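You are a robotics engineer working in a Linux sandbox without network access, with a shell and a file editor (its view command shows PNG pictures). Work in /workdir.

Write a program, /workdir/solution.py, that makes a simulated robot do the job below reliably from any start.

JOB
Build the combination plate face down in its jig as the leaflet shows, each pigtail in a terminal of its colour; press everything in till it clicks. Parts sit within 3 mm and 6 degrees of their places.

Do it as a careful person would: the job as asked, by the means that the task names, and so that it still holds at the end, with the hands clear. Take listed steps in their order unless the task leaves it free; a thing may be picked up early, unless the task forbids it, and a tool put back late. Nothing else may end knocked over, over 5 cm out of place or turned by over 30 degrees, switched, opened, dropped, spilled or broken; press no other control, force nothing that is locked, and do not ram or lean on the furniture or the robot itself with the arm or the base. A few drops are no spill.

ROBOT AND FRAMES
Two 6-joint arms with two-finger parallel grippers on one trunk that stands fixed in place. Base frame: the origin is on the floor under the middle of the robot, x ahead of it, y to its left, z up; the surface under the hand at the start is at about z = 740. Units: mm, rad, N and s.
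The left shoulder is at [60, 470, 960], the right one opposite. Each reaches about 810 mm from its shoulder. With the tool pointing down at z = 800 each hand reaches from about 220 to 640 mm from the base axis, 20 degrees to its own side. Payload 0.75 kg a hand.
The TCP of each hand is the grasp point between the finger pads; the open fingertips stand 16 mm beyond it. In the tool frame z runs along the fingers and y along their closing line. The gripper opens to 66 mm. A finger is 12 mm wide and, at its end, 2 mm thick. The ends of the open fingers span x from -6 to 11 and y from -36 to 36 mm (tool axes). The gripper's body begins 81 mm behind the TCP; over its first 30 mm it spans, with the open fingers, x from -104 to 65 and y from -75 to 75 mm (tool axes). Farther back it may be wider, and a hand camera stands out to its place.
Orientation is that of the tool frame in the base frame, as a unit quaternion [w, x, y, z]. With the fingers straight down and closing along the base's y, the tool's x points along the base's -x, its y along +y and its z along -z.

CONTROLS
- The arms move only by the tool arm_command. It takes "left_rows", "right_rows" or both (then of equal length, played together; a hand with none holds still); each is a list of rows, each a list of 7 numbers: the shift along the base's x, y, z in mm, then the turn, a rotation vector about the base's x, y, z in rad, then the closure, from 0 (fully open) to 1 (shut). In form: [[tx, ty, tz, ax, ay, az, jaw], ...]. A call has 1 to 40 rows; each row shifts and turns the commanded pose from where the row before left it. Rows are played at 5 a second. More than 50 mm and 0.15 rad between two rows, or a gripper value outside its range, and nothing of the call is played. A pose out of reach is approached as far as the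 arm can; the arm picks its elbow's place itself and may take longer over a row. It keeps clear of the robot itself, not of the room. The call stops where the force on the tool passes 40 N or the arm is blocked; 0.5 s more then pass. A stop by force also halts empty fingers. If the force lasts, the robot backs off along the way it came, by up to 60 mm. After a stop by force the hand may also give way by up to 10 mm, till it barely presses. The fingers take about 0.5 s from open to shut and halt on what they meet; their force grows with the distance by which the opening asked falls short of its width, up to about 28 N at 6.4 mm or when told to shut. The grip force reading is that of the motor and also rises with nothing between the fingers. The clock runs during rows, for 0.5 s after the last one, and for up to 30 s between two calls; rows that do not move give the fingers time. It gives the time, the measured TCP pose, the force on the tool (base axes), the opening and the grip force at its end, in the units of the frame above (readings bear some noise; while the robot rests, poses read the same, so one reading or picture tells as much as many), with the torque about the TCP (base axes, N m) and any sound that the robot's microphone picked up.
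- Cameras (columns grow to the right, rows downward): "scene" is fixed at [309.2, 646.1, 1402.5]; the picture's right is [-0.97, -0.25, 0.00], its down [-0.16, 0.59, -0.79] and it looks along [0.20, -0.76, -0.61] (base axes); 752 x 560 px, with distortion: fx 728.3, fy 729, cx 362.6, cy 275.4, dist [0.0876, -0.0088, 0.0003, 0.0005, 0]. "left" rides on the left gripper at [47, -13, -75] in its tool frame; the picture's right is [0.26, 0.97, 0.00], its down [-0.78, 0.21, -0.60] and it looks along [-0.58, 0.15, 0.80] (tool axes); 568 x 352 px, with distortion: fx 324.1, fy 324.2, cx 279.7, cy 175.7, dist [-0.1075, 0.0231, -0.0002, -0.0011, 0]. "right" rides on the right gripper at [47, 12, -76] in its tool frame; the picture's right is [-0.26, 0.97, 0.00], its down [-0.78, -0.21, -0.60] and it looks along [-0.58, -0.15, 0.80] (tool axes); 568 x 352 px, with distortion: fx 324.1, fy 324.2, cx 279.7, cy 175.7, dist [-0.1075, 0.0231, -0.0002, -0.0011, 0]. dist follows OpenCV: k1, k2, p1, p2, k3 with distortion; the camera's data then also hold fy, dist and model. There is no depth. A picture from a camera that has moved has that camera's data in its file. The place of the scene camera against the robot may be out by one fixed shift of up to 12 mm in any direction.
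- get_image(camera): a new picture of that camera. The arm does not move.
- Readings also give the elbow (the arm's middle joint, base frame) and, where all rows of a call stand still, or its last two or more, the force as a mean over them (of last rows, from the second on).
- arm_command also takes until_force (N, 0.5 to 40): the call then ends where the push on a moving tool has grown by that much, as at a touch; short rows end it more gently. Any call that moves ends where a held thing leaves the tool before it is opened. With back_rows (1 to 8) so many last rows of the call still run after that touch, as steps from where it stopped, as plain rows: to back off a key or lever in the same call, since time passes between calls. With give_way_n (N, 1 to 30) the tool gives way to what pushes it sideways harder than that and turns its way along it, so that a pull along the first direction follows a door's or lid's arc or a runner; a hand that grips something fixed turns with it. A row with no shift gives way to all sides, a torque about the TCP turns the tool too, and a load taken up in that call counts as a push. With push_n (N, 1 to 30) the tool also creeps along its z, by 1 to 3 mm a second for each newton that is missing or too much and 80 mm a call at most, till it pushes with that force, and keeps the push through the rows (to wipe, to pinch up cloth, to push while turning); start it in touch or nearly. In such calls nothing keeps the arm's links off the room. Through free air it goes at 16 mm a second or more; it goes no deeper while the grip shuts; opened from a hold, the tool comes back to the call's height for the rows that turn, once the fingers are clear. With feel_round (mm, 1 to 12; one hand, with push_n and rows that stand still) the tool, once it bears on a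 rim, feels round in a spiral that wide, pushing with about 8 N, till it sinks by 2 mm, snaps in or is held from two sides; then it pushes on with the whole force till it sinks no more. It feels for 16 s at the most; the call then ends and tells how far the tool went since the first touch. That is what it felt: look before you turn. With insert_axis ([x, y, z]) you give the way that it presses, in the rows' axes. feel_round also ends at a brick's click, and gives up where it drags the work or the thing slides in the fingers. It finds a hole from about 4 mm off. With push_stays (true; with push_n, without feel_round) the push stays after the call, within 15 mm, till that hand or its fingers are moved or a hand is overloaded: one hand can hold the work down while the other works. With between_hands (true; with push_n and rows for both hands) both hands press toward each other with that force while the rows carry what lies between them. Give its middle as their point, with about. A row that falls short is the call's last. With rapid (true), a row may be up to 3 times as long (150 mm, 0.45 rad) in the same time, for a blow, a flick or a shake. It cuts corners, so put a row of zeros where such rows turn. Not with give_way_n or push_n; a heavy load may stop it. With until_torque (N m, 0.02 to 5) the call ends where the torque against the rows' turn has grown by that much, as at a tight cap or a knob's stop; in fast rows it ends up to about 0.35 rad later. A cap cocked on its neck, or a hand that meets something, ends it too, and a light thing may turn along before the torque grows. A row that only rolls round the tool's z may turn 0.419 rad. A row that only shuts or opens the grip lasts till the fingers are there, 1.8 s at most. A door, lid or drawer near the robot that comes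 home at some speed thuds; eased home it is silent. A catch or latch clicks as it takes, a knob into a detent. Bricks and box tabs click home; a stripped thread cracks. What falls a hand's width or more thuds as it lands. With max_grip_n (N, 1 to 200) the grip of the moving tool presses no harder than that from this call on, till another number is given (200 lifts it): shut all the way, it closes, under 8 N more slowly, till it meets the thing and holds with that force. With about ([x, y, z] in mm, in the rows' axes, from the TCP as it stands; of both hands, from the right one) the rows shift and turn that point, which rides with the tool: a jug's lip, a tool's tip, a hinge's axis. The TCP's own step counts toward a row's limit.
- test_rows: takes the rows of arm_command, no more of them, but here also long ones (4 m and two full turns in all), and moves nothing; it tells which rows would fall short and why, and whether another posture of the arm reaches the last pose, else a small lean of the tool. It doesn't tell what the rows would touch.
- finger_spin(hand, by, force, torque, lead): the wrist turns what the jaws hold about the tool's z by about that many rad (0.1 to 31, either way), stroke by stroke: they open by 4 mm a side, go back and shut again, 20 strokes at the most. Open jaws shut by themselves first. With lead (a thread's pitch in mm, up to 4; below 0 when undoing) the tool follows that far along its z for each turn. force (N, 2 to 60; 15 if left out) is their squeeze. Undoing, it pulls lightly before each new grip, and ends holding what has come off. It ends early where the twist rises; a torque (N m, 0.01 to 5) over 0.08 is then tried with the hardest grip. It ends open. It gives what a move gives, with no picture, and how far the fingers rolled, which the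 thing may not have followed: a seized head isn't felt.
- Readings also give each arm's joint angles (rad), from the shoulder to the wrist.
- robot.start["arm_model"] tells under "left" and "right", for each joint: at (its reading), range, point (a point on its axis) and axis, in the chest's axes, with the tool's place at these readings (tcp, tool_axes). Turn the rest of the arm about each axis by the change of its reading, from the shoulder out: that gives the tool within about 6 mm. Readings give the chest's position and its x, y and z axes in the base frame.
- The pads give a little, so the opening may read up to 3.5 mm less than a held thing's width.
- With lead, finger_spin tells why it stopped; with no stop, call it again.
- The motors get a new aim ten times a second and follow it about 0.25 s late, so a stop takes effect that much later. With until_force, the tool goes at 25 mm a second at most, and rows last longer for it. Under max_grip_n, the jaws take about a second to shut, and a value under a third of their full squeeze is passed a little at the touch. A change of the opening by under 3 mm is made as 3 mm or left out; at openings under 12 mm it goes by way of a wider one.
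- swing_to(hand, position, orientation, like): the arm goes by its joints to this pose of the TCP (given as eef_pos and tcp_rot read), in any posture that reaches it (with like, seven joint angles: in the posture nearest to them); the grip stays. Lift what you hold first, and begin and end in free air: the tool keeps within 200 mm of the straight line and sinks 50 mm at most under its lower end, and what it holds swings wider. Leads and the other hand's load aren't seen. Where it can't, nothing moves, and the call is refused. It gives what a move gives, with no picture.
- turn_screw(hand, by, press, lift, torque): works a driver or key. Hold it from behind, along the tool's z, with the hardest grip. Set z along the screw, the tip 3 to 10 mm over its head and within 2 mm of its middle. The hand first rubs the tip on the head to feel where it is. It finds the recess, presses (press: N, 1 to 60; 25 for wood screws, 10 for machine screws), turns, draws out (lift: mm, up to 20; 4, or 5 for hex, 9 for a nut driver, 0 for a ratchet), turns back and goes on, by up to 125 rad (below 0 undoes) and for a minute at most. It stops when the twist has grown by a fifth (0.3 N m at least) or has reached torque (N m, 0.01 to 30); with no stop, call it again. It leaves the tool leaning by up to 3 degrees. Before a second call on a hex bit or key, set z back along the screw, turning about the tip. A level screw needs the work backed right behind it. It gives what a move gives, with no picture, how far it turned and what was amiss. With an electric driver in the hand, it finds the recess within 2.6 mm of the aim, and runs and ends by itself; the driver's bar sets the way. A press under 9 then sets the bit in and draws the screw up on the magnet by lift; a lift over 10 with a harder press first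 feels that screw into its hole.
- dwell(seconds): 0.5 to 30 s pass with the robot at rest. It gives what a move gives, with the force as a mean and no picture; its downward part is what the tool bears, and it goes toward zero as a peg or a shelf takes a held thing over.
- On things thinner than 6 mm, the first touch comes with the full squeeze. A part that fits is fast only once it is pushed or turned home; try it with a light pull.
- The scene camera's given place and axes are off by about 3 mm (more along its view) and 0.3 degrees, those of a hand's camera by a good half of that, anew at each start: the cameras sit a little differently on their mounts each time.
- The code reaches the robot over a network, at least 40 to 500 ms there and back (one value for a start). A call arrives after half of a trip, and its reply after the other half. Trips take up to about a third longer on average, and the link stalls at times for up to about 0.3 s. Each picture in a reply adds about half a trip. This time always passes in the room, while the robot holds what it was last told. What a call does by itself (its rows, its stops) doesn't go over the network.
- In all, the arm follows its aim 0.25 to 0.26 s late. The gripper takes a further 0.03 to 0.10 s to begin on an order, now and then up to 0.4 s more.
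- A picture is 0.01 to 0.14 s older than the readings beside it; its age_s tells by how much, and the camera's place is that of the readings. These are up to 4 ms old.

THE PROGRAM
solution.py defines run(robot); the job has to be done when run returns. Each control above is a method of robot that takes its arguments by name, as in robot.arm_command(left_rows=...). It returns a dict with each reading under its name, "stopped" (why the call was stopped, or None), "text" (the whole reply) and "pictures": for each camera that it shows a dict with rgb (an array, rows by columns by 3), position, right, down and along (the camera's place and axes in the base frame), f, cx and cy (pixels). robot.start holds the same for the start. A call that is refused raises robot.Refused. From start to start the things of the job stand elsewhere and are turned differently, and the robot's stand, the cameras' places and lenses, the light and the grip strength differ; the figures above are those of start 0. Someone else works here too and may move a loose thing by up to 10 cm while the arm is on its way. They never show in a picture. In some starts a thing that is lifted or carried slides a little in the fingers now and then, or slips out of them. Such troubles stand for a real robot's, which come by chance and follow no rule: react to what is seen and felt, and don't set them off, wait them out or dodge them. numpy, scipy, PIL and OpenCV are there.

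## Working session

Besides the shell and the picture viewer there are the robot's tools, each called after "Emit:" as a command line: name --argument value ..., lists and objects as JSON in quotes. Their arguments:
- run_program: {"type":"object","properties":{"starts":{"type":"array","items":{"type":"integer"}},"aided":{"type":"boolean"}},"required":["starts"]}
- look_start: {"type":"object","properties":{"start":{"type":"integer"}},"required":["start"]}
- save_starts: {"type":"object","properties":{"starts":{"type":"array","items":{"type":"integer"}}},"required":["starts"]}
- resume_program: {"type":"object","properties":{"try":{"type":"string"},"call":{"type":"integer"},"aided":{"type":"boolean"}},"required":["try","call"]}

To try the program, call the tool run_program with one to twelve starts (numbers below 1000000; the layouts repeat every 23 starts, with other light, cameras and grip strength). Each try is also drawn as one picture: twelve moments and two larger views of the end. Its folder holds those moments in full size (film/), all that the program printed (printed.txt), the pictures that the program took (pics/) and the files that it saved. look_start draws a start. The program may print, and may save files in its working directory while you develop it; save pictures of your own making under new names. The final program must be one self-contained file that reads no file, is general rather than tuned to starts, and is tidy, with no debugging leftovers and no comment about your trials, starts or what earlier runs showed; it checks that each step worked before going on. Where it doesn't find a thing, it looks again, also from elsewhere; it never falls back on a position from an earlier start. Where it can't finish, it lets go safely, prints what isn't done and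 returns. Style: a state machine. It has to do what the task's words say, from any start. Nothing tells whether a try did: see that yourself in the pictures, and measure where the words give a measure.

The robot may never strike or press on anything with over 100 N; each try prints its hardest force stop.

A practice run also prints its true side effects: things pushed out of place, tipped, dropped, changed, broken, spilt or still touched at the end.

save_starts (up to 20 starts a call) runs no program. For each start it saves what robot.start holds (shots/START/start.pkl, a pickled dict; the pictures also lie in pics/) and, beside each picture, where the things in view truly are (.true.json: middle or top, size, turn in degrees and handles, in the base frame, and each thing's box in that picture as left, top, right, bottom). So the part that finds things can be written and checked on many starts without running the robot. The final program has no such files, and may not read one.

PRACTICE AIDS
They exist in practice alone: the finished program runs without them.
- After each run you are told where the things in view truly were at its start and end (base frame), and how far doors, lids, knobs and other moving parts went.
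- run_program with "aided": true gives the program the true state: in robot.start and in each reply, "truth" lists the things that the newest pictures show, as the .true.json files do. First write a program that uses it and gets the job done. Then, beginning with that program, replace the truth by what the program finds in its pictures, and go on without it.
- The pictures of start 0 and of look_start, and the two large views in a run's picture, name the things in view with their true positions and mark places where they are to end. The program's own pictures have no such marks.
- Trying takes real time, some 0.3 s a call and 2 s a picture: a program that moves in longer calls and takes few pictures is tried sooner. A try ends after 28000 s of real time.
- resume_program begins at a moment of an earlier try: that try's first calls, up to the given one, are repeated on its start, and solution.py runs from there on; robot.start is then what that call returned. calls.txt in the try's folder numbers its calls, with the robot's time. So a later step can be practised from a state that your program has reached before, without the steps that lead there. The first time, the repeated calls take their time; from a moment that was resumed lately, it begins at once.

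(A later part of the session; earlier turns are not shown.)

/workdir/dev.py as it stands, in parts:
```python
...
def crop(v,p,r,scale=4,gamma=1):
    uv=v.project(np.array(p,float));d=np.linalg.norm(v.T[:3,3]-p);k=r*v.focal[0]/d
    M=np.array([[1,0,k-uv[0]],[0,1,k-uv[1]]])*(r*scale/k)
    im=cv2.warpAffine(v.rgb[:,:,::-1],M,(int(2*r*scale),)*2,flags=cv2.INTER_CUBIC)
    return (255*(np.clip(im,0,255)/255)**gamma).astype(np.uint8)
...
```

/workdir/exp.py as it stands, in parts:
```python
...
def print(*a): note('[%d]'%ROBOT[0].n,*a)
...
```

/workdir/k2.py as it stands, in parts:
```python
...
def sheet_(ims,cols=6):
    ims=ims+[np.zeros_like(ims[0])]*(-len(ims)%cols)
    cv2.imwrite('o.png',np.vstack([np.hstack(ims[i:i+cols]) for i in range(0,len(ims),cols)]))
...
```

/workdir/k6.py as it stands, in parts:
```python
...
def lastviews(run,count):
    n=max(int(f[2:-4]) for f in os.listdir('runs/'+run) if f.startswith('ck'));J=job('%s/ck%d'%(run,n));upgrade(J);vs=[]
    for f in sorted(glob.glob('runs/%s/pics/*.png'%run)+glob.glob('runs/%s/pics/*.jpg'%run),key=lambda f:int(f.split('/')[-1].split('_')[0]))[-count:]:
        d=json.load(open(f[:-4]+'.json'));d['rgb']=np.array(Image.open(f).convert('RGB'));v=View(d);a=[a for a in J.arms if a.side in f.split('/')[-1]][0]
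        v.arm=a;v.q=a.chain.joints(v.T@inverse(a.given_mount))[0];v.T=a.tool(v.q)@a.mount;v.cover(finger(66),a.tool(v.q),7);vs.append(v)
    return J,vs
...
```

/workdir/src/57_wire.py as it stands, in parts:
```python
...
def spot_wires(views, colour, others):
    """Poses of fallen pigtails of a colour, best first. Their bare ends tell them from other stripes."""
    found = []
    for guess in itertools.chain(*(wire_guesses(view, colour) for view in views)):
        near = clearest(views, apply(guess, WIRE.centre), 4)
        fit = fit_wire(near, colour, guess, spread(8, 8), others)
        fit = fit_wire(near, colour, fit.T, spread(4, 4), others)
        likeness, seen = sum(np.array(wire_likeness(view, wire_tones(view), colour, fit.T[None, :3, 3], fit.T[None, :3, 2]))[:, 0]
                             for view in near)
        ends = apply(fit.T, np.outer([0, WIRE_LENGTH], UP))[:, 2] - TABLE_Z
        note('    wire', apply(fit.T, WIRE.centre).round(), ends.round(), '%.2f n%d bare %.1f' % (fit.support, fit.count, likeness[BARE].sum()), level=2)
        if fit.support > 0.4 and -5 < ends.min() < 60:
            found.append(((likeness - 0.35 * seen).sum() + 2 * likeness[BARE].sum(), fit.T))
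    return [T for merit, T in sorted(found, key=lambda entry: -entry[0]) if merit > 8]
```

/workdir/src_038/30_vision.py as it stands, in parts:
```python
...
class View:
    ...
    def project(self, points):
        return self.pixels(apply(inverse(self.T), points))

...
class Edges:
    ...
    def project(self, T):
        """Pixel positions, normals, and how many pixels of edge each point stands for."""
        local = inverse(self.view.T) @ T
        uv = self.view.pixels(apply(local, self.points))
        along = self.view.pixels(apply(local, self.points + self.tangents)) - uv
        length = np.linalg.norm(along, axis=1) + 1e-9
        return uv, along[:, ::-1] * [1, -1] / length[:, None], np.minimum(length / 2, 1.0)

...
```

```bash
cd /workdir && cat src/60_bench.py
```

```text
# ---------------------------------------------------------------------------
# What is known of the table, and looking at it.
# ---------------------------------------------------------------------------

SURVEY_TARGETS = [np.array([x, y, TABLE_Z]) for y in (320, 160, 0, -180, -360) for x in (350, 600)]
WIDER_TARGETS = [np.array([x, y, TABLE_Z]) for y in (400, 240, 80, -90, -270, -440) for x in (280, 470, 650)]


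def spun(T, step=10):
    """A pigtail's pose turned all round its axis, as pairs of a pose and a cost."""
    return [(T @ pose(rotation=rot_z(a * DEG)), 0.0) for a in range(0, 360, step)]


def either_end(T):
    """All the poses that a pigtail may be taken to have, as pairs of a pose and a cost."""
    if tilt_of(T) < 15 * DEG:
        return spun(T)
    return spun(wire_pose(T[:3, 3], T[:3, 2])) + spun(wire_pose(apply(T, WIRE_LENGTH * UP), -T[:3, 2]))


class Trouble(Exception):
    """A step didn't work out."""


class Part:
    """A part of the job: T is where it was last seen, seat where it belongs once that is settled."""

    def __init__(self, name, kind, T):
        self.name, self.kind, self.T = name, kind, T
        self.seat = None
        self.clicked = False
        self.presses = 0

    @property
    def centre(self):
        return apply(self.T, self.kind.centre)

    @property
    def shape(self):
        return NAMED_MODULES.get(self.name, self.kind.shape)

    @property
    def colour(self):
        return self.name.split()[0]


class Bench:
    """The table with what stands on it, and both arms."""

    def __init__(self, robot):
        self.robot = robot
        self.heard = []
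        self.arms = [Arm(robot, side, self.heard) for side in ('right', 'left')]
        self.ground = unseen_ground()
        self.jig = self.block = None
        self.parts = []
        self.parked = set()

    def other(self, arm):
        return self.arms[arm is self.arms[0]]

    def of_kind(self, kind):
        return [part for part in self.parts if part.kind is kind]

    def things(self, without=None):
        things = [(JIG, self.jig), (BLOCK, self.block)]
        things += [(part.shape, part.T) for part in self.parts if part is not without]
        return [(shape, T) for shape, T in things if T is not None]

    def around(self, part):
        return nearby(self.things(part), part.centre)

    def terrain(self, without=None):
        return Terrain(self.ground, self.things(without))

    def park(self, arm):
        if arm not in self.parked:
            self.travel(arm, pose(arm.chain.shoulder + [270, 40 * arm.chain.sign, 40], DOWN), alone=False)
            self.parked.add(arm)

    def travel(self, arm, goal, alone=True):
        """Bring a hand, with the part that it may hold, to a pose in free air."""
        if alone:
            self.park(self.other(arm))
        self.parked.discard(arm)
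        part, held = arm.load or (None, None)
        arm.base, terrain = arm.footing, self.terrain(part)
        for _ in range(3):
            way = route(arm, goal, terrain, arm.opening, part and apply(held, part.kind.points))
            if arm.follow(way[:-1]):
                arm.swing(way[-1])
                return
            if part:
                self.check_hold(arm)
            arm.rise(10)
        raise Trouble(f'the {arm.side} arm was stopped on its way: {arm.reply["stopped"]}')

    def check_hold(self, arm):
        part, held = arm.load
        part.T = arm.tool() @ held
        if not arm.grip.holds(arm.opening):
            arm.load = part.seat = None
            raise Trouble(f'the {part.name} slipped out of the fingers')

    def view_of(self, target, distance, earlier=(), arms=None, slope=60 * DEG, novelty=0.0, dislike=None, fits=None):
        """Take a picture of a point, from another side than the earlier ones.

        dislike gives an extra cost for lines of sight; fits tells where a hand may go while the other one stays.
        """
        terrain, choices = self.terrain(), []
        for arm, farther in itertools.product(arms or self.arms, (0, 50, 110, 190)):
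            tools = viewpoints(arm, target, distance + farther)
            sight, q = tools[:, :3, :3] @ arm.mount[:3, 2], arm.joints(tools)
            cost = 0.5 * posture_cost(arm, tools) + 4 * (np.arcsin(-sight[:, 2]) - slope) ** 2 + farther / 35
            cost += 0.15 * np.abs(q - arm.q).sum(1) + 0.3 * (arm in self.parked)
            if dislike:
                cost += dislike(unit(target - (tools @ arm.mount)[:, :3, 3]))
            for view in earlier:
                cost += 4 * np.exp(8 * (sight @ unit(target - view.T[:3, 3]) - 1))
                cost += novelty * np.exp(-np.square((q - view.q) / 0.8).sum(1))
            choices += [(cost[k], arm, tools[k]) for k in np.nonzero(np.isfinite(cost))[0]]
        for _, arm, tool in sorted(choices, key=lambda choice: choice[0]):
            if terrain.hand_gap(tool, FULL_OPENING, 2) > 20 and (not fits or fits(tool)):
                self.travel(arm, tool, alone=not fits)
                if arm.opening < FULL_OPENING - 3:
                    arm.open_to(FULL_OPENING)
                return arm.look()
        raise Trouble('there is no place to look from')

    def posts(self, without):
        """Where the pigtails stand that may get in the way of seeing another one."""
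        return [part.centre for part in self.of_kind(WIRE) if part is not without]

    def views_of(self, target, distance, count, **options):
        views = []
        for _ in range(count):
            views.append(self.view_of(target, distance, views, **options))
        return views

    def calibrate_on(self, guess):
        """Calibrate both arms on a jig that is thought to be there; return the calibration and its views, or None."""
        calibration, views = Calibration(self.arms, guess), []
        for arm in self.arms:
            own = []
            while calibration.count(arm) < 7 and len(own) - calibration.count(arm) < 4:
                own.append(self.view_of(calibration.jig[:3, 3], 190 if own else 240, own, [arm], novelty=8))
                calibration.add(own[-1], jig_in(own[-1], calibration.jig))
            if calibration.count(arm) < 5:
                return None
            views += own
        return calibration, views

    def calibrate(self):
        views = [View(picture) for picture in self.robot.start['pictures'].values()]
        for _ in range(2):
            for guess in spot_jig(views)[:2]:
                result = self.calibrate_on(guess)
                if result:
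                    return result
            views = [self.view_of(target, 380) for target in SURVEY_TARGETS]
        raise Trouble('the jig was not found')

    def survey(self):
        """Calibrate the arms, find the things of the job and map the rest."""
        self.ground, self.jig, self.block, self.parts = unseen_ground(), None, None, []
        calibration, views = self.calibrate()
        for target in SURVEY_TARGETS:
            views.append(self.view_of(target, 380))
            calibration.add(views[-1], jig_in(views[-1], calibration.jig))
        for view in views:
            view.T = view.arm.tool(view.q) @ view.arm.mount
            keep('survey', view, J=calibration.jig)
        note('jig', calibration.jig[:3, 3], [(calibration.count(arm), (arm.offsets / DEG).round(1)) for arm in self.arms])
        self.jig, self.block = calibration.jig, spot_block(views)
        for name, kind, count in (('frame', FRAME, 1), ('plate', PLATE, 1), ('module', MODULE, 3)):
            poses = spot_parts(views, kind, self.things(), self.terrain())[:count]
            if len(poses) < count:
                raise Trouble(f'a {name} was not found')
            self.parts += [Part(name, kind, T) for T in poses]
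            for view, T in itertools.product(views, poses):
                view.cover(kind.shape.bulk, T)
        self.parts += [Part('pigtail', WIRE, T) for T in hole_poses(self.block)]
        for view, (shape, T) in itertools.product(views, self.things()):
            view.cover(shape.bulk, T)
        self.ground = ground_map(views)

    def fit(self, part, views, guesses, prior, reach):
        """The best fit of a part near these guesses."""
        if part.kind is not WIRE:
            return search_shape(views, part.shape, guesses, prior, reach, self.around(part))[0]
        for view, other in itertools.product(views, self.of_kind(WIRE)):
            if other is not part:
                view.cover(WIRE.shape.bulk, other.T, 2)
        return fit_wire(views, part.colour, guesses[0], prior, self.around(part))

    def fit_resting(self, part, views):
        """The fit of a part that nothing holds. Unless the views show clearly that it is tilted, it lies level."""
        if part.clicked:
            return self.fit(part, views, [part.T], spread(2, 0.4), 8)
        if part.kind is WIRE:
            return self.fit(part, views, [part.T], spread(2.5, 3), 8)
        guesses = variations(part.T, [0], 5)
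        if part.seat is not None:
            guesses += [shifted(T, height * UP) for T in variations(part.seat, [0], 5) for height in (0, 7, 14)]
        else:
            place = pose([*part.centre[:2], apply(part.T, part.kind.points)[:, 2].min()])
            guesses += lying_poses(part.kind, place @ pose(rotation=rot_z(heading(part.T[:3, 0]))))
        free = self.fit(part, views, guesses, spread(4, 5), 8)
        level = self.fit(part, views, [straightened(free.T, part.kind.centre)], spread(4, 0.1, yaw=5), 4)
        note('    free %.2f tilt %.1f, level %.2f' % (free.support, np.arccos(np.abs(free.T[2, :3]).max()) / DEG, level.support), level=2)
        return free if free.support > level.support + 0.06 else level

    def locate(self, part):
        """Look closely at a part, and search for it if it isn't where it was."""
        for count in (2, 3, 3):
            options = {}
            if part.kind is WIRE:
                options = dict(slope=45 * DEG, dislike=lambda sights: 2 * crowding(sights, part.centre, self.posts(part)))
            views = self.views_of(part.centre, 170, count, **options)
            fit = self.fit_resting(part, views)
            for view in views: keep('locate ' + part.name, view, P=fit.T)
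            note('  locate', part.name, '%.2f n%d' % (fit.support, fit.count), apply(fit.T, part.kind.centre).round(1), 'moved', twist(fit.T, part.T))
            if fit.support > {FRAME: 0.36, WIRE: 0.3}.get(part.kind, 0.45):
                part.T = fit.T
                if part.kind is MODULE and not part.clicked:
                    self.identify(part, views)
                return
            if not part.clicked:
                self.search(part)
        raise Trouble(f'the {part.name} was not seen well')

    def identify(self, part, views):
        """Name a module by its terminals. One that doesn't stand upright has no name."""
        reading = None
        if tilt_of(part.T) < 15 * DEG:
            for view in views: keep('upright', view, P=part.T)
            reading = read_module(views, part.T) or read_module(self.views_of(part.centre, 150, 3), part.T)
        part.name, part.T = reading or ('module', part.T)
        for other in self.of_kind(MODULE):
            if other is not part and other.name == part.name:
                (part if other.clicked else other).name = 'module'

    def read_block(self):
        """Find the block again and the pigtails that stand in it; return their colours."""
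        for _ in range(2):
            views = self.views_of(self.block[:3, 3] + 25 * UP, 220, 3, slope=45 * DEG)
            for view in views: keep('block', view, P=self.block)
            fit = search_shape(views, BLOCK, [self.block], spread(3, 0.2, 0.5, 3), 6)[0]
            note('  block %.2f' % fit.support, twist(fit.T, self.block))
            if fit.support > 0.45:
                break
            self.block = spot_block([self.view_of(target, 380) for target in SURVEY_TARGETS])
        else:
            raise Trouble('the block with the pigtails was not found')
        self.block, found = fit.T, read_pigtails(views, fit.T)
        for part in self.of_kind(WIRE):
            if part.colour in found and not part.clicked:
                part.T = found[part.colour]
        return found

    def spot(self, part, views):
        """Poses in which a lost part may lie, best first."""
        others = [other for other in self.parts if other is not part]
        for view, other in itertools.product(views, others):
            if other.kind is WIRE or other.seat is None:
                view.cover(other.shape.bulk, other.T, 2)
            elif other.kind is PLATE and part.kind is WIRE:
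                view.cover([solid for solid in other.shape.bulk if solid[:, 2].max() > PLATE_FLOOR], other.T)
        if part.kind is WIRE:
            return spot_wires(views, part.colour, self.things(part))
        return [T for T in spot_parts(views, part.kind, self.things(part), self.terrain(part))
                if all(np.linalg.norm(other.centre - apply(T, part.kind.centre)) > 15
                       for other in others if other.kind is part.kind)]

    def search(self, part):
        """Find a part that has been moved or dropped: near its last place first, then anywhere."""
        if part.kind is WIRE and part.colour in self.read_block():
            return
        near = [np.r_[np.clip(part.centre[:2] + step, (300, -450), (640, 400)), TABLE_Z]
                for step in itertools.product((-60, 60), (-70, 70))]
        views = []
        for targets, distance in ((near, 300), (SURVEY_TARGETS, 380), (WIDER_TARGETS, 280)):
            views += [self.view_of(target, distance) for target in targets]
            for view in views[-len(targets):]: keep('search', view, P=part.T)
            poses = self.spot(part, views)
            if poses:
                part.T, part.seat = poses[0], None
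                return
        raise Trouble(f'the {part.name} was not found')

    def stops(self, part, rests):
        """Free places where a part may be set down, as pairs of a pose and a cost."""
        places = []
        if part.kind is WIRE:
            others = [other.centre for other in self.parts if other is not part]
            free = [T for T in hole_poses(self.block) if np.linalg.norm(apply(T, WIRE.centre) - others, axis=1).min() > 15]
            places = [place for T in free for place in spun(T, 30)]
        taken = self.terrain(part).height[::CELL, ::CELL] > TABLE_Z
        room = ndimage.distance_transform_edt(~taken) * CELL - part.kind.radius
        cost = np.linalg.norm(GRID - (self.jig[:2, 3] - [150, 0]), axis=-1) / 200 + np.maximum(45 - room, 0) / 20
        cost[(room < 8) | (np.abs(GRID[..., 0] - 410) > 110) | ~WORK_AREA] = np.inf
        cost += 5 * (part.kind is WIRE)
        for _ in range(4):
            i, j = np.unravel_index(np.argmin(cost), cost.shape)
            if np.isfinite(cost[i, j]):
                places += [(U @ rest, cost[i, j]) for rest in rests
                           for U in variations(pose([*GRID[i, j], TABLE_Z]), range(0, 360, 30))]
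            cost[np.linalg.norm(GRID - GRID[i, j], axis=-1) < 100] = np.inf
        return places
```

```bash
cd /workdir && cat src/70_hands.py
```

```text
# ---------------------------------------------------------------------------
# Handling the parts.
# ---------------------------------------------------------------------------

# How far above its seat each kind of part first meets the seat's rim.
LEAD = {PLATE: 10.0, FRAME: 10.0, MODULE: 16.0, WIRE: 13.0}
PRESS_HEIGHT = {FRAME: 10.0, MODULE: 20.0, WIRE: 48.0}
RIM_FORCE = {FRAME: 20.0, MODULE: 20.0, WIRE: 5.0}
MOST_FORCE = 33.0
PAST_RIM = 11.5
SIDE_STEPS = (0.0, 0.5, -0.5, 1.0, -1.0)


def grip_spread(tool, T):
    """Information matrix of a held part's pose: the pads leave it free only in their own plane."""
    R = tool[:3, :3].T
    arm = np.cross(np.eye(3), tool[:3, 3] - T[:3, 3]).T
    A = np.block([[R, R @ arm], [np.zeros((3, 3)), R]]) / np.array([4, 0.6, 4, 1.5 * DEG, 9 * DEG, 1.5 * DEG])[:, None]
    return A.T @ A


def between_pads(held):
    """A pigtail's pose in the tool, brought into the plane of the pads."""
    axis = held[:3, 2]
    return pose(held[:3, 3] * [1, 0, 1], rot(np.cross(axis, unit(axis * [1, 0, 1]))) @ held[:3, :3])


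class Hands(Bench):
    """The bench, with the skills of the hands on it."""

    def plan(self, part, goals, fitting):
        """The next carry toward one of the goals. A part that is hard to get at is first fetched nearer."""
        kind, terrain = part.kind, self.terrain(part)
        sources = either_end(part.T) if kind is WIRE else [(part.T, 0.0)]
        move = plan_move(self.arms, kind.grips, sources, goals, self.stops(part, kind.rests[:3]), terrain, fitting)
        if move:
            return move
        stops, moves = self.stops(part, sorted(kind.rests, key=lambda T: -T[2, :3] @ part.T[2, :3])[:1]), []
        for pivot, holds, most in skew_grips(kind):
            sources = [(nudged(part.T @ pose(pivot), np.r_[np.zeros(5), a * DEG]) @ inverse(pose(pivot)), abs(a) / 10)
                       for a in range(-most, most + 1, 5)]
            moves.append(plan_move(self.arms, holds, sources, stops, [], terrain, False))
        move = min(filter(None, moves), key=lambda move: move.cost, default=None)
        if not move:
            raise Trouble(f'no hand can take the {part.name} where it has to go')
        move.final = False
        return move

    def take(self, part, move):
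        """Close the fingers on a part, after a last look at it from over it."""
        arm, grip, kind = move.arm, move.grip, part.kind
        on_part = inverse(part.T) @ move.source @ grip.T
        goal = part.T @ on_part
        self.travel(arm, shifted(goal, max(LIFT, 12 - self.terrain().hand_gap(goal, FULL_OPENING, 1)) * UP))
        if arm.opening < FULL_OPENING - 3:
            arm.open_to(FULL_OPENING)
        view = arm.look()
        prior = spread(1.5, 1.5, 0.7, 0.1 if kind is WIRE else 2)
        fit = self.fit(part, [view], [part.T], prior, 3)
        keep('hover ' + part.name, view, P=fit.T)
        note('  hover %.2f n%d' % (fit.support, fit.count), twist(fit.T, part.T))
        if fit.count > 25 and fit.support < (0.15 if kind is WIRE else 0.3):
            raise Trouble(f'the {part.name} is no longer there')
        if fit.count > 25 and fit.support > (0.35 if kind is WIRE else 0.5):
            part.T = fit.T
            goal = part.T @ on_part
        arm.open_to(grip.opening)
        shallow = kind is WIRE and not grip.fits
        goal = shifted(goal, -3.5 * shallow * UP)
        top = np.clip(apply(part.T, kind.points)[:, 2].max() - apply(goal, TIP)[2], 3, 14)
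        for _ in range(3):
            miss = arm.approach(shifted(goal, (top + 4 + 4 * shallow) * UP), TIP, 0.8)
            left = arm.lower(goal, TIP)
            note('  take miss %.1f left %.1f' % (miss, left), twist(arm.tool(), goal))
            if left > -1.6 and np.linalg.norm(arm.miss(goal, TIP)[:2]) < 2.5:
                break
        if left > 1.5 or shallow:
            arm.relax()
        arm.open_to(0)
        note('    width', arm.opening, 'of', grip.width)
        if not grip.holds(arm.opening):
            arm.open_to(grip.opening)
            raise Trouble(f'the fingers missed the {part.name}')
        arm.load, arm.grip = (part, inverse(grip.T)), grip
        self.heard.clear()

    def fetch(self, part, goals, fitting=True):
        """Pick a part up so that it can go to one of the goals, by way of the table if need be; return that move."""
        name = part.name
        for _ in range(5):
            move = self.plan(part, goals, fitting)
            self.take(part, move)
            part.seat = None
            move.arm.rise(LIFT, 4)
            self.check_hold(move.arm)
            if move.final:
                return move
            self.set_down(move.arm, move.target)
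            self.locate(part)
            if fitting and part.name != name:
                raise Trouble(f'the {name} was lost sight of')
        raise Trouble(f'no good grip on the {part.name} was reached')

    def set_down(self, arm, place):
        part, held = arm.load
        if part.kind is WIRE and tilt_of(place) < 15 * DEG:
            self.lay(arm, place)
            return
        goal = place @ inverse(held)
        self.travel(arm, shifted(goal, LIFT * UP))
        self.check_hold(arm)
        arm.approach(shifted(goal, 8 * UP), held[:3, 3], 3)
        left = arm.lower(goal, held[:3, 3])
        note('  set down left %.1f' % left)
        self.let_go(arm)

    def handiest(self, arm, places):
        """The best of these places, pairs of a pose and a cost, for the held part as it now lies in the hand."""
        part, held = arm.load
        grip = Grip(inverse(held), arm.grip.centre, arm.grip.width, arm.grip.opening, False, 0)
        costs = grip_costs([arm], [grip], [T for T, _ in places], self.terrain(part)).ravel() + [c for _, c in places]
        if not np.isfinite(costs).any():
            raise Trouble(f'the {part.name} lies so in the hand that it cannot be placed')
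        return places[np.argmin(costs)][0]

    def put_away(self, arm):
        """Set the held part down at the handiest free place."""
        part = arm.load[0]
        part.seat = None
        self.set_down(arm, self.handiest(arm, self.stops(part, part.kind.rests[:3])))

    def let_go(self, arm):
        part, held = arm.load
        part.T = arm.tool() @ held
        arm.relax()
        arm.open_to(arm.grip.opening)
        arm.load = None
        arm.rise(max(LIFT, apply(part.T, part.kind.points)[:, 2].max() - apply(arm.tool(), TIP)[2] + 12))

    def host(self, part):
        """The shape and pose of the thing that a held part is about to go into."""
        shapes = {PLATE: [JIG], WIRE: [BLOCK, *NAMED_MODULES.values()]}.get(part.kind, [PLATE.shape])
        return min((thing for thing in self.things(part) if thing[0] in shapes),
                   key=lambda thing: np.linalg.norm(thing[1][:2, 3] - part.seat[:2, 3]))

    def anchor(self, view, part):
        """Take up what is left of an arm's error, by where its camera sees the host of a held part."""
        shape, T = self.host(part)
        others = [thing for thing in nearby(self.things(), T[:3, 3]) if thing[1] is not T]
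        fit = search_shape([view], shape, [T], spread(1.2, 0.03, 0.5), 2.5, others)[0]
        note('    anchor %s %.2f n%d' % (view.arm.side, fit.support, fit.count), twist(fit.T, T), level=2)
        if fit.support > 0.45 and fit.count > 40:
            shift = T[:3, 3] - fit.T[:3, 3]
            view.T, view.arm.base = shifted(view.T, shift), shifted(view.arm.base, shift)

    def measure(self, arm, beside):
        """Find how the part lies in the hand, from the other hand's view and a new one of its own."""
        self.check_hold(arm)
        (part, held), views = arm.load, [beside, arm.look()]
        beside.cover(finger(arm.opening) + HAND_BODY, arm.tool())
        for view in views:
            self.anchor(view, part)
        tool = arm.tool()
        if part.kind is WIRE:
            guess = tool @ between_pads(held)
            fit = self.fit(part, views, [guess], grip_spread(tool, guess), 7)
        else:
            guesses = [tool @ pose(TIP, rot_y(a * DEG)) @ pose(-TIP) @ held for a in (0, -5, 5, -12, 12, -22, 22)]
            moved = self.fit(part, views, guesses, grip_spread(tool, guesses[0]), 7)
            same = fit_shape(views, part.shape, guesses[0], spread(1, 1), self.around(part), (3, 2.5, 2, 1.5, 1.5))
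            fit = moved if moved.support > same.support + 0.04 else same
        for view in views: keep('held ' + part.name, view, P=fit.T)
        note('  held %.2f n%d' % (fit.support, fit.count), twist(fit.T, tool @ held), 'dist %d' % np.linalg.norm(beside.T[:3, 3] - part.centre), 'face %.2f' % abs(unit((part.centre - beside.T[:3, 3]) * [1, 1, 0]) @ tool[:3, 1]))
        if fit.support < (0.2 if part.kind is WIRE else 0.35):
            raise Trouble(f'the {part.name} was not seen well in the hand')
        part.T, arm.load = fit.T, (part, inverse(tool) @ fit.T)
        return arm.load[1]

    def aim(self, arm, seat):
        """The tool pose that puts the held part in its seat; it may stay a little askew where the arm is at its limits."""
        part, held = arm.load
        if part.kind is WIRE:
            seat = seat @ pose(rotation=rot_z(heading((inverse(seat) @ arm.tool() @ held)[:3, 0])))
        askew = difference(arm.tool() @ held, seat)[3:]
        for degrees in range(9):
            goal = nudged(seat, np.r_[0, 0, 0, askew * min(degrees * DEG / np.linalg.norm(askew), 1)]) @ inverse(held)
            if arm.reaches(goal, 1):
                return goal
        raise Trouble(f'the {part.name} has turned too far in the hand')

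    def present(self, arm, seat):
        """Bring the held part over a seat, clear of its neighbours, and the other hand's camera beside it."""
        part, held = arm.load
        watcher, lead, goal = self.other(arm), LEAD[part.kind], seat @ inverse(held)
        height = lead + (62 if part.kind is WIRE else 20)
        self.travel(arm, shifted(goal, height * UP))
        self.check_hold(arm)
        part.seat = seat
        stations = [(arm.q, apply(part.T, [0, 0, 5])), (arm.joints(arm.within_reach(goal)), seat[:3, 3] + (lead + 5) * UP)]
        posts = self.posts(part) if part.kind is WIRE else []

        def dislike(sights):
            return 3 * crowding(sights, seat[:3, 3], posts) + 2.5 * (unit(np.cross(sights, UP)) @ goal[:3, 1]) ** 2

        def fits(tool):
            return all(sees_past(arm, q, watcher, tool, target) for q, target in stations)

        middle = seat[:3, 3] + (lead + height + 10) / 2 * UP
        self.measure(arm, self.view_of(middle, 170, arms=[watcher], slope=35 * DEG, dislike=dislike, fits=fits))

    def enter(self, arm, seat, short):
        """Lower the presented part into its seat, to so far short of home; return the height that is left."""
        part, held = arm.load
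        above = (LEAD[part.kind] + 4) * UP
        for _ in range(3):
            arm.approach(shifted(self.aim(arm, seat), above), held[:3, 3])
            held = self.measure(arm, self.other(arm).look())
            goal = self.aim(arm, seat)
            miss = arm.miss(shifted(goal, above), held[:3, 3])
            if np.linalg.norm(miss[3:]) < 1.8 * DEG and np.linalg.norm(miss[:2]) < 3 and miss[2] < 3:
                break
        miss = arm.settle(shifted(goal, above), held[:3, 3])
        note('  enter miss %.1f' % miss, twist(arm.tool() @ held, goal @ held))
        left = arm.lower(shifted(goal, short * UP), held[:3, 3]) + short
        note('  entered left %.1f' % left, twist(arm.tool() @ held, goal @ held), arm.wrench[2])
        return left

    def back_out(self, arm, seat):
        """Lift the held part straight out of its seat."""
        part, held = arm.load
        arm.relax()
        arm.rise(max(LEAD[part.kind] + 6 - (arm.tool() @ held)[2, 3] + seat[2, 3], 4), 4)
        self.check_hold(arm)

    def lay(self, arm, seat):
        """Lay the held part loosely in a seat."""
        self.present(arm, seat)
        for tries_left in (2, 1, 0):
            if self.enter(arm, seat, 1.5) < 4.5 or not tries_left:
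                break
            self.back_out(arm, seat)
        self.let_go(arm)

    def insert(self, arm, seat, forces, enough=-4.0):
        """Press the held module past the rim of its slot, trying a little to either side; return its height."""
        self.present(arm, seat)
        for side_step in SIDE_STEPS:
            aim = seat @ pose(side_step * Y_AXIS)
            self.enter(arm, aim, 9.5)
            height = self.press(arm, aim, forces, enough)
            if self.snapped() or height < PAST_RIM:
                return height
            self.back_out(arm, aim)
        raise Trouble(f'the {arm.load[0].name} does not go into its slot')

    def snapped(self):
        return any('snap' in sound or 'click' in sound for sound in self.heard)

    def press(self, arm, seat, forces, enough=-4.0):
        """Press the held part ever harder, till it clicks, stands on a rim or is low enough; return its height."""
        part, held = arm.load
        point = apply(held, [0, 0, PRESS_HEIGHT[part.kind]])
        heights = [(arm.tool() @ held)[2, 3] - seat[2, 3]] * 2
        for force in forces:
            on_rim = force > RIM_FORCE[part.kind] and heights[-1] > max(LEAD[part.kind] - 5, heights[0] - 2)
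            if self.snapped() or on_rim or heights[-1] < enough or arm.wrench[2] > MOST_FORCE:
                break
            free = arm.press(force, point, seat[:3, 3], max(heights[-2] - heights[-1], 0))
            heights.append((arm.tool() @ held)[2, 3] - seat[2, 3])
            note('    press', force, twist(arm.tool() @ held, seat @ pose(rotation=rot_z(heading((inverse(seat) @ arm.tool() @ held)[:3, 0]) * (part.kind is WIRE)))), arm.wrench[2], self.heard, level=2)
            if not free:
                break
        note('  pressed', force, 'Fz %.0f' % arm.wrench[2], np.round(heights[1:], 1), self.heard)
        arm.relax()
        if heights[-1] < -1:
            arm.load = (part, inverse(arm.tool()) @ shifted(arm.tool() @ held, -heights[-1] * UP))
        return heights[-1]
```

```bash
cd /workdir && cat src/80_job.py && cat k6.py k7.py
```

```text
# ---------------------------------------------------------------------------
# The job, as a state machine. Each state does one step, checks it and names the next state.
# ---------------------------------------------------------------------------

FIRM_PRESS = (6, 10, 14, 18, 22, 26, 30, 34, 38, 42)
LIGHT_PRESS = (4, 8, 11, 13)
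WIRE_PRESS = (4, 7, 10, 13, 15, 17, 19, 21)
TRIES = 6
MOST_STEPS = 60


def sits(part, seat, height, turn=3.0, aside=2.2):
    """Whether a part lies within so many mm above and beside its seat, and within so many degrees of it."""
    T, centre = part.T, pose(part.kind.centre)
    if part.kind is WIRE:
        T = T @ pose(rotation=rot_z(-heading((inverse(seat) @ T)[:3, 0])))
    miss = difference(T @ centre, seat @ centre)
    note('  sits', part.name, twist(T @ centre, seat @ centre))
    return np.linalg.norm(miss[:2]) < aside and miss[2] < height and np.linalg.norm(miss[3:]) < turn * DEG


class Job(Hands):
    """The steps of the leaflet."""

    def __init__(self, robot):
        super().__init__(robot)
        self.frame_turns = [np.eye(4), HALF_TURN]

    def run(self, state='look_round'):
        """Go from state to state; a state that fails is tried again, but not for ever."""
        troubles = Counter()
        for _ in range(MOST_STEPS):
            checkpoint(self, state)
            print('Step:', state.replace('_', ' '))
            try:
                state = getattr(self, state)()
            except (Trouble, self.robot.Refused) as trouble:
                print('Trouble:', trouble)
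                troubles[state, len(self.undone())] += 1
                self.recover()
            if not state or max(troubles.values(), default=0) >= TRIES:
                break
        self.withdraw()
        print('Not done: ' + ', '.join(self.undone()) if self.undone() else 'The plate is built.')

    def undone(self):
        """The names of the parts that have not clicked in yet."""
        names = ['plate', 'frame', *SLOTS, *(f'{colour} pigtail' for colour in WIRE_TONES)]
        return [name for name in names if not (self.named(name) and self.named(name).clicked)]

    def withdraw(self):
        for arm in self.arms:
            try:
                self.park(arm)
            except (Trouble, self.robot.Refused) as trouble:
                print('Trouble:', trouble)

    def recover(self):
        """Leave a part that is in its seat there, put down one that is still held, and take the hands up."""
        for arm in self.arms:
            try:
                if arm.load:
                    self.check_hold(arm)
                    part = arm.load[0]
                    if part.seat is None or part.T[2, 3] - part.seat[2, 3] > LEAD[part.kind] - 5:
                        arm.relax()
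                        arm.rise(LIFT, 4)
                        self.put_away(arm)
            except (Trouble, self.robot.Refused) as trouble:
                print('Trouble:', trouble)
            if arm.load:
                self.let_go(arm)
            elif arm not in self.parked:
                arm.rise(LIFT)

    def named(self, name):
        return next((part for part in self.parts if part.name == name), None)

    def slot(self, name):
        """The seat of a module in the frame, as the frame was last seen."""
        frame = levelled(self.named('frame').T, JIG_TOP + PLATE_FLOOR)
        if frame[:3, 0] @ self.jig[:3, 0] < 0:
            frame = frame @ HALF_TURN
        return frame @ pose(SLOTS[name] * Y_AXIS)

    def terminal(self, name, colour):
        """The seat of a pigtail in a module, as the module was last seen."""
        module = levelled(self.named(name).T, JIG_TOP + PLATE_FLOOR)
        return module @ pose([TERMINALS[name][colour], 0, MODULE_HEIGHT - TERMINAL_DEPTH])

    def locate_build(self):
        """Look at the plate in the jig, and from it place all that has clicked into it."""
        plate = self.named('plate')
        before = levelled(plate.T, JIG_TOP)
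        self.locate(plate)
        if not any(sits(plate, self.jig @ turn, 3.0) for turn in (np.eye(4), HALF_TURN)):
            raise Trouble('the plate has left its place in the jig')
        plate.T = levelled(plate.T, JIG_TOP)
        for part in self.parts:
            if part.clicked:
                part.T = part.seat = plate.T @ inverse(before) @ part.T

    def frame_seats(self, turns):
        return [levelled(self.named('plate').T, JIG_TOP + PLATE_FLOOR) @ turn for turn in turns]

    def frame_turn(self):
        """How the frame is turned in the plate."""
        return np.eye(4) if self.named('plate').T[:3, 0] @ self.named('frame').T[:3, 0] > 0 else HALF_TURN

    def set_aside(self, part):
        move = self.fetch(part, self.stops(part, part.kind.rests[:1]), False)
        self.set_down(move.arm, move.target)

    def ready_module(self, name):
        """The module of this name, just seen standing upright. Modules are stood up and read till it is found."""
        for _ in range(10):
            loose = [part for part in self.of_kind(MODULE) if not part.clicked]
            part = min(loose, key=lambda part: (part.name != name, part.name != 'module', part.T[2, 2] < 0.9,
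                                                part.centre[0]))
            self.locate(part)
            if part.name == name:
                return part
            if part.name == 'module':
                self.set_aside(part)
        raise Trouble(f'the {name} was not told from the other modules')

    def look_round(self):
        self.survey()
        return 'lay_plate'

    def lay_plate(self):
        plate, seats = self.named('plate'), [self.jig, self.jig @ HALF_TURN]
        for part in self.parts:
            if part is not plate and (np.abs(apply(inverse(self.jig) @ part.T, part.kind.points)[:, :2]) < (46, 66)).all(1).any():
                self.locate(part)
                self.set_aside(part)
        self.locate(plate)
        if not any(sits(plate, seat, 2.2) for seat in seats):
            move = self.fetch(plate, [(seat, 0.0) for seat in seats])
            self.lay(move.arm, move.target)
            self.locate(plate)
            if not sits(plate, move.target, 2.2):
                raise Trouble('the plate does not lie flat in the jig')
        return 'lay_frame'

    def lay_frame(self):
        frame, seats = self.named('frame'), self.frame_seats(self.frame_turns)
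        self.locate(frame)
        if not any(sits(frame, seat, 4.5, 2.5) for seat in seats):
            move = self.fetch(frame, [(seat, 0.0) for seat in seats])
            self.lay(move.arm, move.target)
            self.locate(frame)
            if not sits(frame, move.target, 4.5, 2.5):
                raise Trouble('the frame does not lie flat in the plate')
        return 'try_frame'

    def try_frame(self):
        """The frame looks the same both ways round, but holds the socket at one end only: feel for its catch."""
        socket, frame = self.ready_module('socket'), self.named('frame')
        self.locate(frame)
        seat = self.slot('socket')
        arm = self.fetch(socket, [(seat, 0.0)]).arm
        self.insert(arm, seat @ pose(0.2 * Y_AXIS), LIGHT_PRESS, PAST_RIM)
        frame.clicked |= self.snapped()
        self.let_go(arm)
        self.locate(socket)
        if not sits(socket, seat, 16, 12, 4):
            raise Trouble('the socket did not stay in its slot')
        return 'turn_frame' if sits(socket, seat, 3, 12, 4) else 'click_frame'

    def turn_frame(self):
        for part in self.of_kind(MODULE):
            if part.seat is not None:
                self.locate(part)
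                self.set_aside(part)
        self.frame_turns = [self.frame_turn() @ HALF_TURN]
        return 'lay_frame'

    def click_frame(self):
        plate, frame = self.named('plate'), self.named('frame')
        if not frame.clicked:
            self.locate(frame)
            places = [(frame.T, 0.0)]
            move = plan_move(self.arms, CENTRE_GRIPS, places, places, [], self.terrain(frame), True)
            if not move:
                raise Trouble('no hand can press the frame')
            self.take(frame, move)
            self.press(move.arm, frame.T, FIRM_PRESS)
            frame.clicked = self.snapped()
            self.let_go(move.arm)
            if not frame.clicked:
                raise Trouble('the frame did not click')
        frame.T = frame.seat = self.frame_seats([self.frame_turn()])[0]
        plate.clicked, plate.T = True, levelled(plate.T, JIG_TOP)
        return 'fit_module'

    def fit_module(self):
        name = next((name for name in SLOTS if not (self.named(name) and self.named(name).clicked)), None)
        if not name:
            return 'read_pigtails'
        part = self.ready_module(name)
        self.locate_build()
        seat = self.slot(name)
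        if sits(part, seat, 13, 6, 3) and part.presses % 3 < 2:
            part.T = part.seat = shifted(seat, (part.T[2, 3] - seat[2, 3]) * UP)
            move = self.plan(part, [(seat, 0.0)], True)
            self.take(part, move)
            self.press(move.arm, seat, FIRM_PRESS)
        else:
            move = self.fetch(part, [(seat, 0.0)])
            self.insert(move.arm, seat, FIRM_PRESS)
        if not self.snapped():
            self.press(move.arm, seat, FIRM_PRESS[2:])
        part.presses += 1
        self.let_go(move.arm)
        if not self.snapped():
            raise Trouble(f'the {name} did not click')
        part.clicked, part.T, part.seat = True, seat, seat
        return 'fit_module'

    def read_pigtails(self):
        found = {}
        for _ in range(3):
            if len(found) < len(WIRE_TONES):
                found = self.read_block()
        if not found:
            raise Trouble('no pigtails were seen in the block')
        spare = [part.T for part in self.of_kind(WIRE)
                 if all(np.linalg.norm(part.T[:3, 3] - T[:3, 3]) > 10 for T in found.values())]
        self.parts = [part for part in self.parts if part.kind is not WIRE]
        self.parts += [Part(f'{colour} pigtail', WIRE, found[colour] if colour in found else spare.pop())
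                       for colour in WIRE_TONES]
        return 'fit_pigtail'

    def fit_pigtail(self):
        due = [(name, colour) for name in SLOTS for colour in TERMINALS[name] if not self.named(f'{colour} pigtail').clicked]
        if not due:
            return 'check'
        name, colour = due[0]
        self.locate_build()
        part, seat = self.named(f'{colour} pigtail'), self.terminal(name, colour)
        self.locate(part)
        if part.presses and sits(part, seat, 3):
            part.clicked = True
            return 'fit_pigtail'
        arm = self.fetch(part, spun(seat)).arm
        for _ in range(3):
            self.present(arm, self.handiest(arm, spun(seat)))
            self.enter(arm, seat, 4)
            self.press(arm, seat, WIRE_PRESS)
            if self.snapped():
                break
            self.back_out(arm, seat)
        else:
            raise Trouble(f'the {part.name} did not click')
        self.let_go(arm)
        part.clicked, part.T, part.seat, part.presses = True, seat, seat, 1
        return 'fit_pigtail'

    def check(self):
        """Look once more at the finished work; a pigtail that is missing from its terminal is fitted again."""
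        self.locate_build()
        pigtails = self.of_kind(WIRE)
        views = self.views_of(np.mean([part.centre for part in pigtails], 0), 190, 4, slope=40 * DEG)
        for part in pigtails:
            fit = fit_wire(views, part.colour, part.seat, spread(1, 1), self.around(part))
            note('  check', part.name, '%.2f n%d' % (fit.support, fit.count), twist(fit.T, part.seat))
            part.clicked = fit.support > 0.12
        return None if all(part.clicked for part in pigtails) else 'fit_pigtail'
from k2 import *
from PIL import Image
def lastviews(run,count):
    n=max(int(f[2:-4]) for f in os.listdir('runs/'+run) if f.startswith('ck'));J=job('%s/ck%d'%(run,n));upgrade(J);vs=[]
    for f in sorted(glob.glob('runs/%s/pics/*.png'%run)+glob.glob('runs/%s/pics/*.jpg'%run),key=lambda f:int(f.split('/')[-1].split('_')[0]))[-count:]:
        d=json.load(open(f[:-4]+'.json'));d['rgb']=np.array(Image.open(f).convert('RGB'));v=View(d);a=[a for a in J.arms if a.side in f.split('/')[-1]][0]
        v.arm=a;v.q=a.chain.joints(v.T@inverse(a.given_mount))[0];v.T=a.tool(v.q)@a.mount;v.cover(finger(66),a.tool(v.q),7);vs.append(v)
    return J,vs
if __name__=='__main__':
    ims=[]
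    for run in ('038_start1','038_start7','038_start11'):
        J,vs=lastviews(run,4);ims+=[np.ascontiguousarray(v.rgb[:,:,::-1]) for v in vs[::2]]
    sheet_(ims,2)
from k6 import *
import dev,time
for run,col,true in (('038_start1','white',(639,-173,755)),('038_start7','white',(512,-311,752)),('038_start11','green',(518,-364,753))):
    J,vs=lastviews(run,4);part=J.named(col+' pigtail');L=[]
    for v in vs:
        for p in J.of_kind(WIRE):
            if p is not part: v.cover(WIRE.shape.bulk,p.T,2)
        v.cover([s for s in PLATE.shape.bulk if s[:,2].max()>3],J.named('plate').T)
    dev.note=lambda *a,**k:L.append(' '.join(map(str,a[1:])))
    t=time.time();Ts=spot_wires(vs,col,J.things(part));print(run,true,len(L),'%.0fs'%(time.time()-t),[apply(T,WIRE.centre).round() for T in Ts]);print('\n'.join(L[:9]))
    if Ts:
        v=clearest(vs,apply(Ts[0],WIRE.centre),1)[0];print('tone',np.median(sample(v.tones(.4)-table_tone(v).astype(np.float32),v.project(apply(Ts[0],np.outer(range(14,62,2),UP)))),0),WIRE_TONES[col])
```

```bash
cd /workdir && cat build.sh dev2.py k2.py | head -60; sed -i "s/'%.2f n%d bare %.1f' % (fit.support, fit.count, likeness\[BARE\].sum())/'%.2f n%d bare %.1f merit %.1f' % (fit.support, fit.count, likeness[BARE].sum(), (likeness - 0.35 * seen).sum() + 2 * likeness[BARE].sum())/" src/57_wire.py && ./build.sh exp.py && timeout 550 python k7.py
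```

```text
#!/bin/sh
# usage: build.sh [extra files]  -> solution.py
cd /workdir; cat src/*.py "$@" > solution.py; python3 -m py_compile solution.py
from dev import *
_n=note
exec(open('exp.py').read().replace("_out=open('out.txt','w');_all=open('all.txt','w')","_out=_all=None").replace("_log=open('log.pkl','wb')",""))
print=builtins.print
def note(*a,level=1): print(*a)
import dev;dev.note=note
class Fake:
    start=None;Refused=Exception
def job(path): return restore(Fake,'/workdir/runs/'+path+'.pkl')[0]
from dev2 import *
import os,time
def pairs(run,a=0,b=9999):
    cks=sorted(int(f[2:-4]) for f in os.listdir('runs/'+run) if f.startswith('ck'));last=None;J=None
    for d in records('runs/%s/log.pkl'%run):
        if d['tag'].startswith('held') and 'pig' in d['tag'] and a<=d['n']<=b:
            if last is not None and last['n']==d['n']:
                ck=max(c for c in cks if c<=d['n'])
                if J is None or J[0]!=ck: J=(ck,job('%s/ck%d'%(run,ck)),True)
                yield J[1],mkview(last),mkview(d),J[2]
                J=J[:2]+(False,)
            last=d
def show(v,T,r=50,s=2.2,txt=''):
    c=apply(T,WIRE.centre);im=crop(v,c,r,s,0.8);uv=v.project(c);f=s*np.linalg.norm(v.T[:3,3]-c)/v.focal[0]
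    for z in (0,11,65,76): cv2.circle(im,tuple(np.rint((v.project(apply(T,[0,0,z]))-uv)*f+r*s).astype(int)),2,(255,0,255),-1)
    cv2.putText(im,txt,(3,14),0,.45,(0,0,255),1);return im
def sheet_(ims,cols=6):
    ims=ims+[np.zeros_like(ims[0])]*(-len(ims)%cols)
    cv2.imwrite('o.png',np.vstack([np.hstack(ims[i:i+cols]) for i in range(0,len(ims),cols)]))
if __name__=='__main__':
    ims=[]
    for J,w,o,first in pairs(sys.argv[1],int(sys.argv[2]),int(sys.argv[3])):
        tool=o.d['tool'];name=o.tag[5:];part=J.named(name)
        if first: held=inverse(tool)@o.d['P']
        g=tool@held;t0=time.time()
        f=fit_wire([w,o],name.split()[0],g,grip_spread(tool,g))
        held=inverse(tool)@f.T;ax=held[:3,2];p=held[:3,3]+ax*42;old=inverse(tool)@o.d['P']
        print(o.d['n'],name[:3],'%.2f n%d'%(f.support,f.count),p.round(1),'%.1f %.1f'%(math.degrees(math.atan2(ax[0],-ax[2])),math.degrees(math.asin(ax[1]))),'old',(old[:3,3]+old[:3,2]*42).round(1),'%.1f'%math.degrees(math.atan2(old[0,2],-old[2,2])),'face %.2f'%abs(unit((f.T[:3,3]-w.T[:3,3])*[1,1,0])@tool[:3,1]),'%.1fs'%(time.time()-t0))
        ims.append(show(w,f.T,txt=str(o.d['n'])))
    sheet_(ims)
038_start1 (639, -173, 755) 14 13s []
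[ 519. -396.  766.] [-11.  63.] 0.47 n16 bare 1.4 merit 4.6
[ 499. -308.  776.] [13. 60.] 0.44 n12 bare 0.2 merit 1.6
[ 720. -361.  774.] [25. 43.] 0.34 n38 bare 0.5 merit -7.4
[ 559. -634.  757.] [11. 24.] 0.28 n13 bare 0.2 merit -0.7
[525.  -6. 762.] [32. 12.] 0.48 n27 bare 1.5 merit 6.5
[ 650. -174.  755.] [-3. 33.] 0.26 n74 bare 2.2 merit -2.8
[550. -18. 767.] [35. 20.] 0.33 n33 bare 0.1 merit -1.7
[527. -66. 754.] [ 7. 20.] 0.37 n30 bare 3.9 merit 7.4
[ 647. -175.  759.] [ 1. 37.] 0.36 n75 bare 2.5 merit 4.8
038_start7 (512, -311, 752) 16 18s [array([ 517., -315.,  752.]), array([ 517., -315.,  753.]), array([ 517., -315.,  753.]), array([ 517., -315.,  753.]), array([ 517., -315.,  753.]), array([ 517., -315.,  753.]), array([ 536., -434.,  770.]), array([ 543., -424.,  748.])]
[ 517. -315.  753.] [22.  3.] 0.72 n93 bare 10.2 merit 54.8
[ 515. -421.  752.] [-25.  48.] 0.52 n36 bare 4.8 merit 14.6
[ 588. -205.  760.] [12. 29.] 0.33 n77 bare 4.1 merit -9.2
[ 723. -265.  780.] [73.  6.] 0.57 n59 bare 2.1 merit -3.1
[ 517. -315.  753.] [ 2. 24.] 0.73 n93 bare 10.4 merit 55.3
[ 540. -419.  752.] [ 35. -10.] 0.42 n87 bare 2.1 merit 4.8
[ 517. -315.  752.] [ 1. 24.] 0.73 n92 bare 10.6 merit 55.8
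[ 543. -424.  748.] [18. -2.] 0.42 n93 bare 3.4 merit 8.3
[ 517. -315.  753.] [23.  2.] 0.73 n93 bare 10.5 merit 55.4
tone [0.32 0.17 0.03] (0.06, 0.16, -0.02)
038_start11 (518, -364, 753) 6 9s [array([ 516., -364.,  756.]), array([ 514., -363.,  758.]), array([ 515., -364.,  756.]), array([ 515., -363.,  758.]), array([ 515., -363.,  758.])]
[ 515. -364.  756.] [27.  5.] 0.62 n93 bare 11.4 merit 43.1
[ 515. -363.  758.] [10. 25.] 0.60 n94 bare 10.7 merit 42.1
[ 516. -364.  756.] [25.  7.] 0.61 n94 bare 11.7 merit 44.5
[ 515. -363.  758.] [11. 25.] 0.61 n92 bare 10.2 merit 41.0
[ 514. -363.  758.] [10. 25.] 0.61 n93 bare 11.0 merit 43.6
[527. -75. 761.] [19. 23.] 0.63 n4 bare 0.0 merit 1.3
tone [ 0.01 -0.73 -0.14] (-0.7, -0.42, -0.35)
```

```bash
cd /workdir && cat > k9.py <<'E'
from k6 import *
J,vs=lastviews('038_start1',4)
c=np.array([645,-175,756.])
sheet_([crop(v,c,60,3.2,1.0) for v in vs],4)
for v in vs: print(v.T[:3,3].round(), v.project(c).round())
E
python k9.py; cat src/32_colours.py
```

```text
[ 482. -105. 1001.] [415. 133.]
[ 450.  -51. 1021.] [309. 246.]
[ 556. -167. 1019.] [319.  75.]
[ 479. -145.  990.] [199. 168.]


# ---------------------------------------------------------------------------
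# Colours, and maps of the table made from them.
# ---------------------------------------------------------------------------

CELL = 2
MAP_ORIGIN = np.array([100, -700])
MAP_SIZE = (860, 1400)
GRID = np.moveaxis(np.mgrid[:MAP_SIZE[0]:CELL, :MAP_SIZE[1]:CELL], 0, -1) + MAP_ORIGIN
WORK_AREA = (np.abs(GRID[..., 0] - 470) < 260) & (np.abs(GRID[..., 1]) < 500)
TABLE, WOOD, DARK, PALE = range(4)


def from_above(view, image, z, region=np.s_[:, :]):
    """An image of this view laid on the map at a level, and where the view sees that level."""
    cells = GRID[region]
    local = apply(inverse(view.T), np.concatenate([cells, np.full(cells.shape[:2] + (1,), z)], -1))
    uv = view.pixels(local)
    return sample(image, uv), view.is_free(uv) & (local[..., 2] > 0.5 * np.linalg.norm(local, axis=-1))


def table_tone(view):
    """The tone of the table in this view: that of its commonest greenish hue."""
    values, seen = from_above(view, view.tones(), TABLE_Z)
    values = values[seen & WORK_AREA & (values[..., 1] < 0) & (values[..., 0] > 3.6)]
    if len(values) < 100:
        return np.array([5.0, -0.15, -0.07])
    centre = np.median(values, 0)
    for _ in range(5):
        near = np.linalg.norm(values[:, 1:] - centre[1:], axis=1)
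        centre = np.median(values[near <= np.percentile(near, 40)], 0)
    return centre


def surfaces(view):
    """For each pixel, how much it looks like the table, wood, something dark or something pale."""
    light, red, blue = np.moveaxis(view.tones() - table_tone(view), -1, 0)
    dark = light < -0.85
    wood = (red > 0.25) & (red - blue > 0.55) & (red < 1.2) & (light > -1.6)
    table = (np.hypot(red, blue) < 0.09) & ~dark & (light < 0.45)
    return np.stack([table, wood, dark & ~wood, ~(table | wood | dark)], -1).astype(np.float32)


def disc(radius):
    return cv2.getStructuringElement(cv2.MORPH_ELLIPSE, (2 * round(radius) + 1,) * 2)


def rectangles(layers, yaw):
    """A kernel on the map's grid from nested rectangles (half width, half length, weight), outermost first."""
    radius = math.ceil(math.hypot(*layers[0][:2]) / CELL)
    offsets = np.moveaxis(np.mgrid[-radius:radius + 1, -radius:radius + 1], 0, -1) * CELL @ rot_z(yaw)[:2, :2]
    ring = sum((np.abs(offsets) <= layer[:2]).all(-1).astype(int) for layer in layers)
    return sum((ring == k + 1) * layer[2] / (ring == k + 1).sum() for k, layer in enumerate(layers)).astype(np.float32)


def best_places(evidence, layers, yaws, count, apart=40):
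    """Where nested rectangles match a map best: (score, pose on the table), best first."""
    scores = np.array([cv2.filter2D(evidence, -1, rectangles(layers, yaw), borderType=cv2.BORDER_CONSTANT)
                       for yaw in yaws])
    best, places = np.where(WORK_AREA, scores.max(0), -np.inf), []
    for _ in range(count):
        i, j = np.unravel_index(np.argmax(best), best.shape)
        places.append((best[i, j], pose([*GRID[i, j], TABLE_Z], rot_z(yaws[np.argmax(scores[:, i, j])]))))
        best[np.linalg.norm(GRID - GRID[i, j], axis=-1) < apart] = -np.inf
    return places
```

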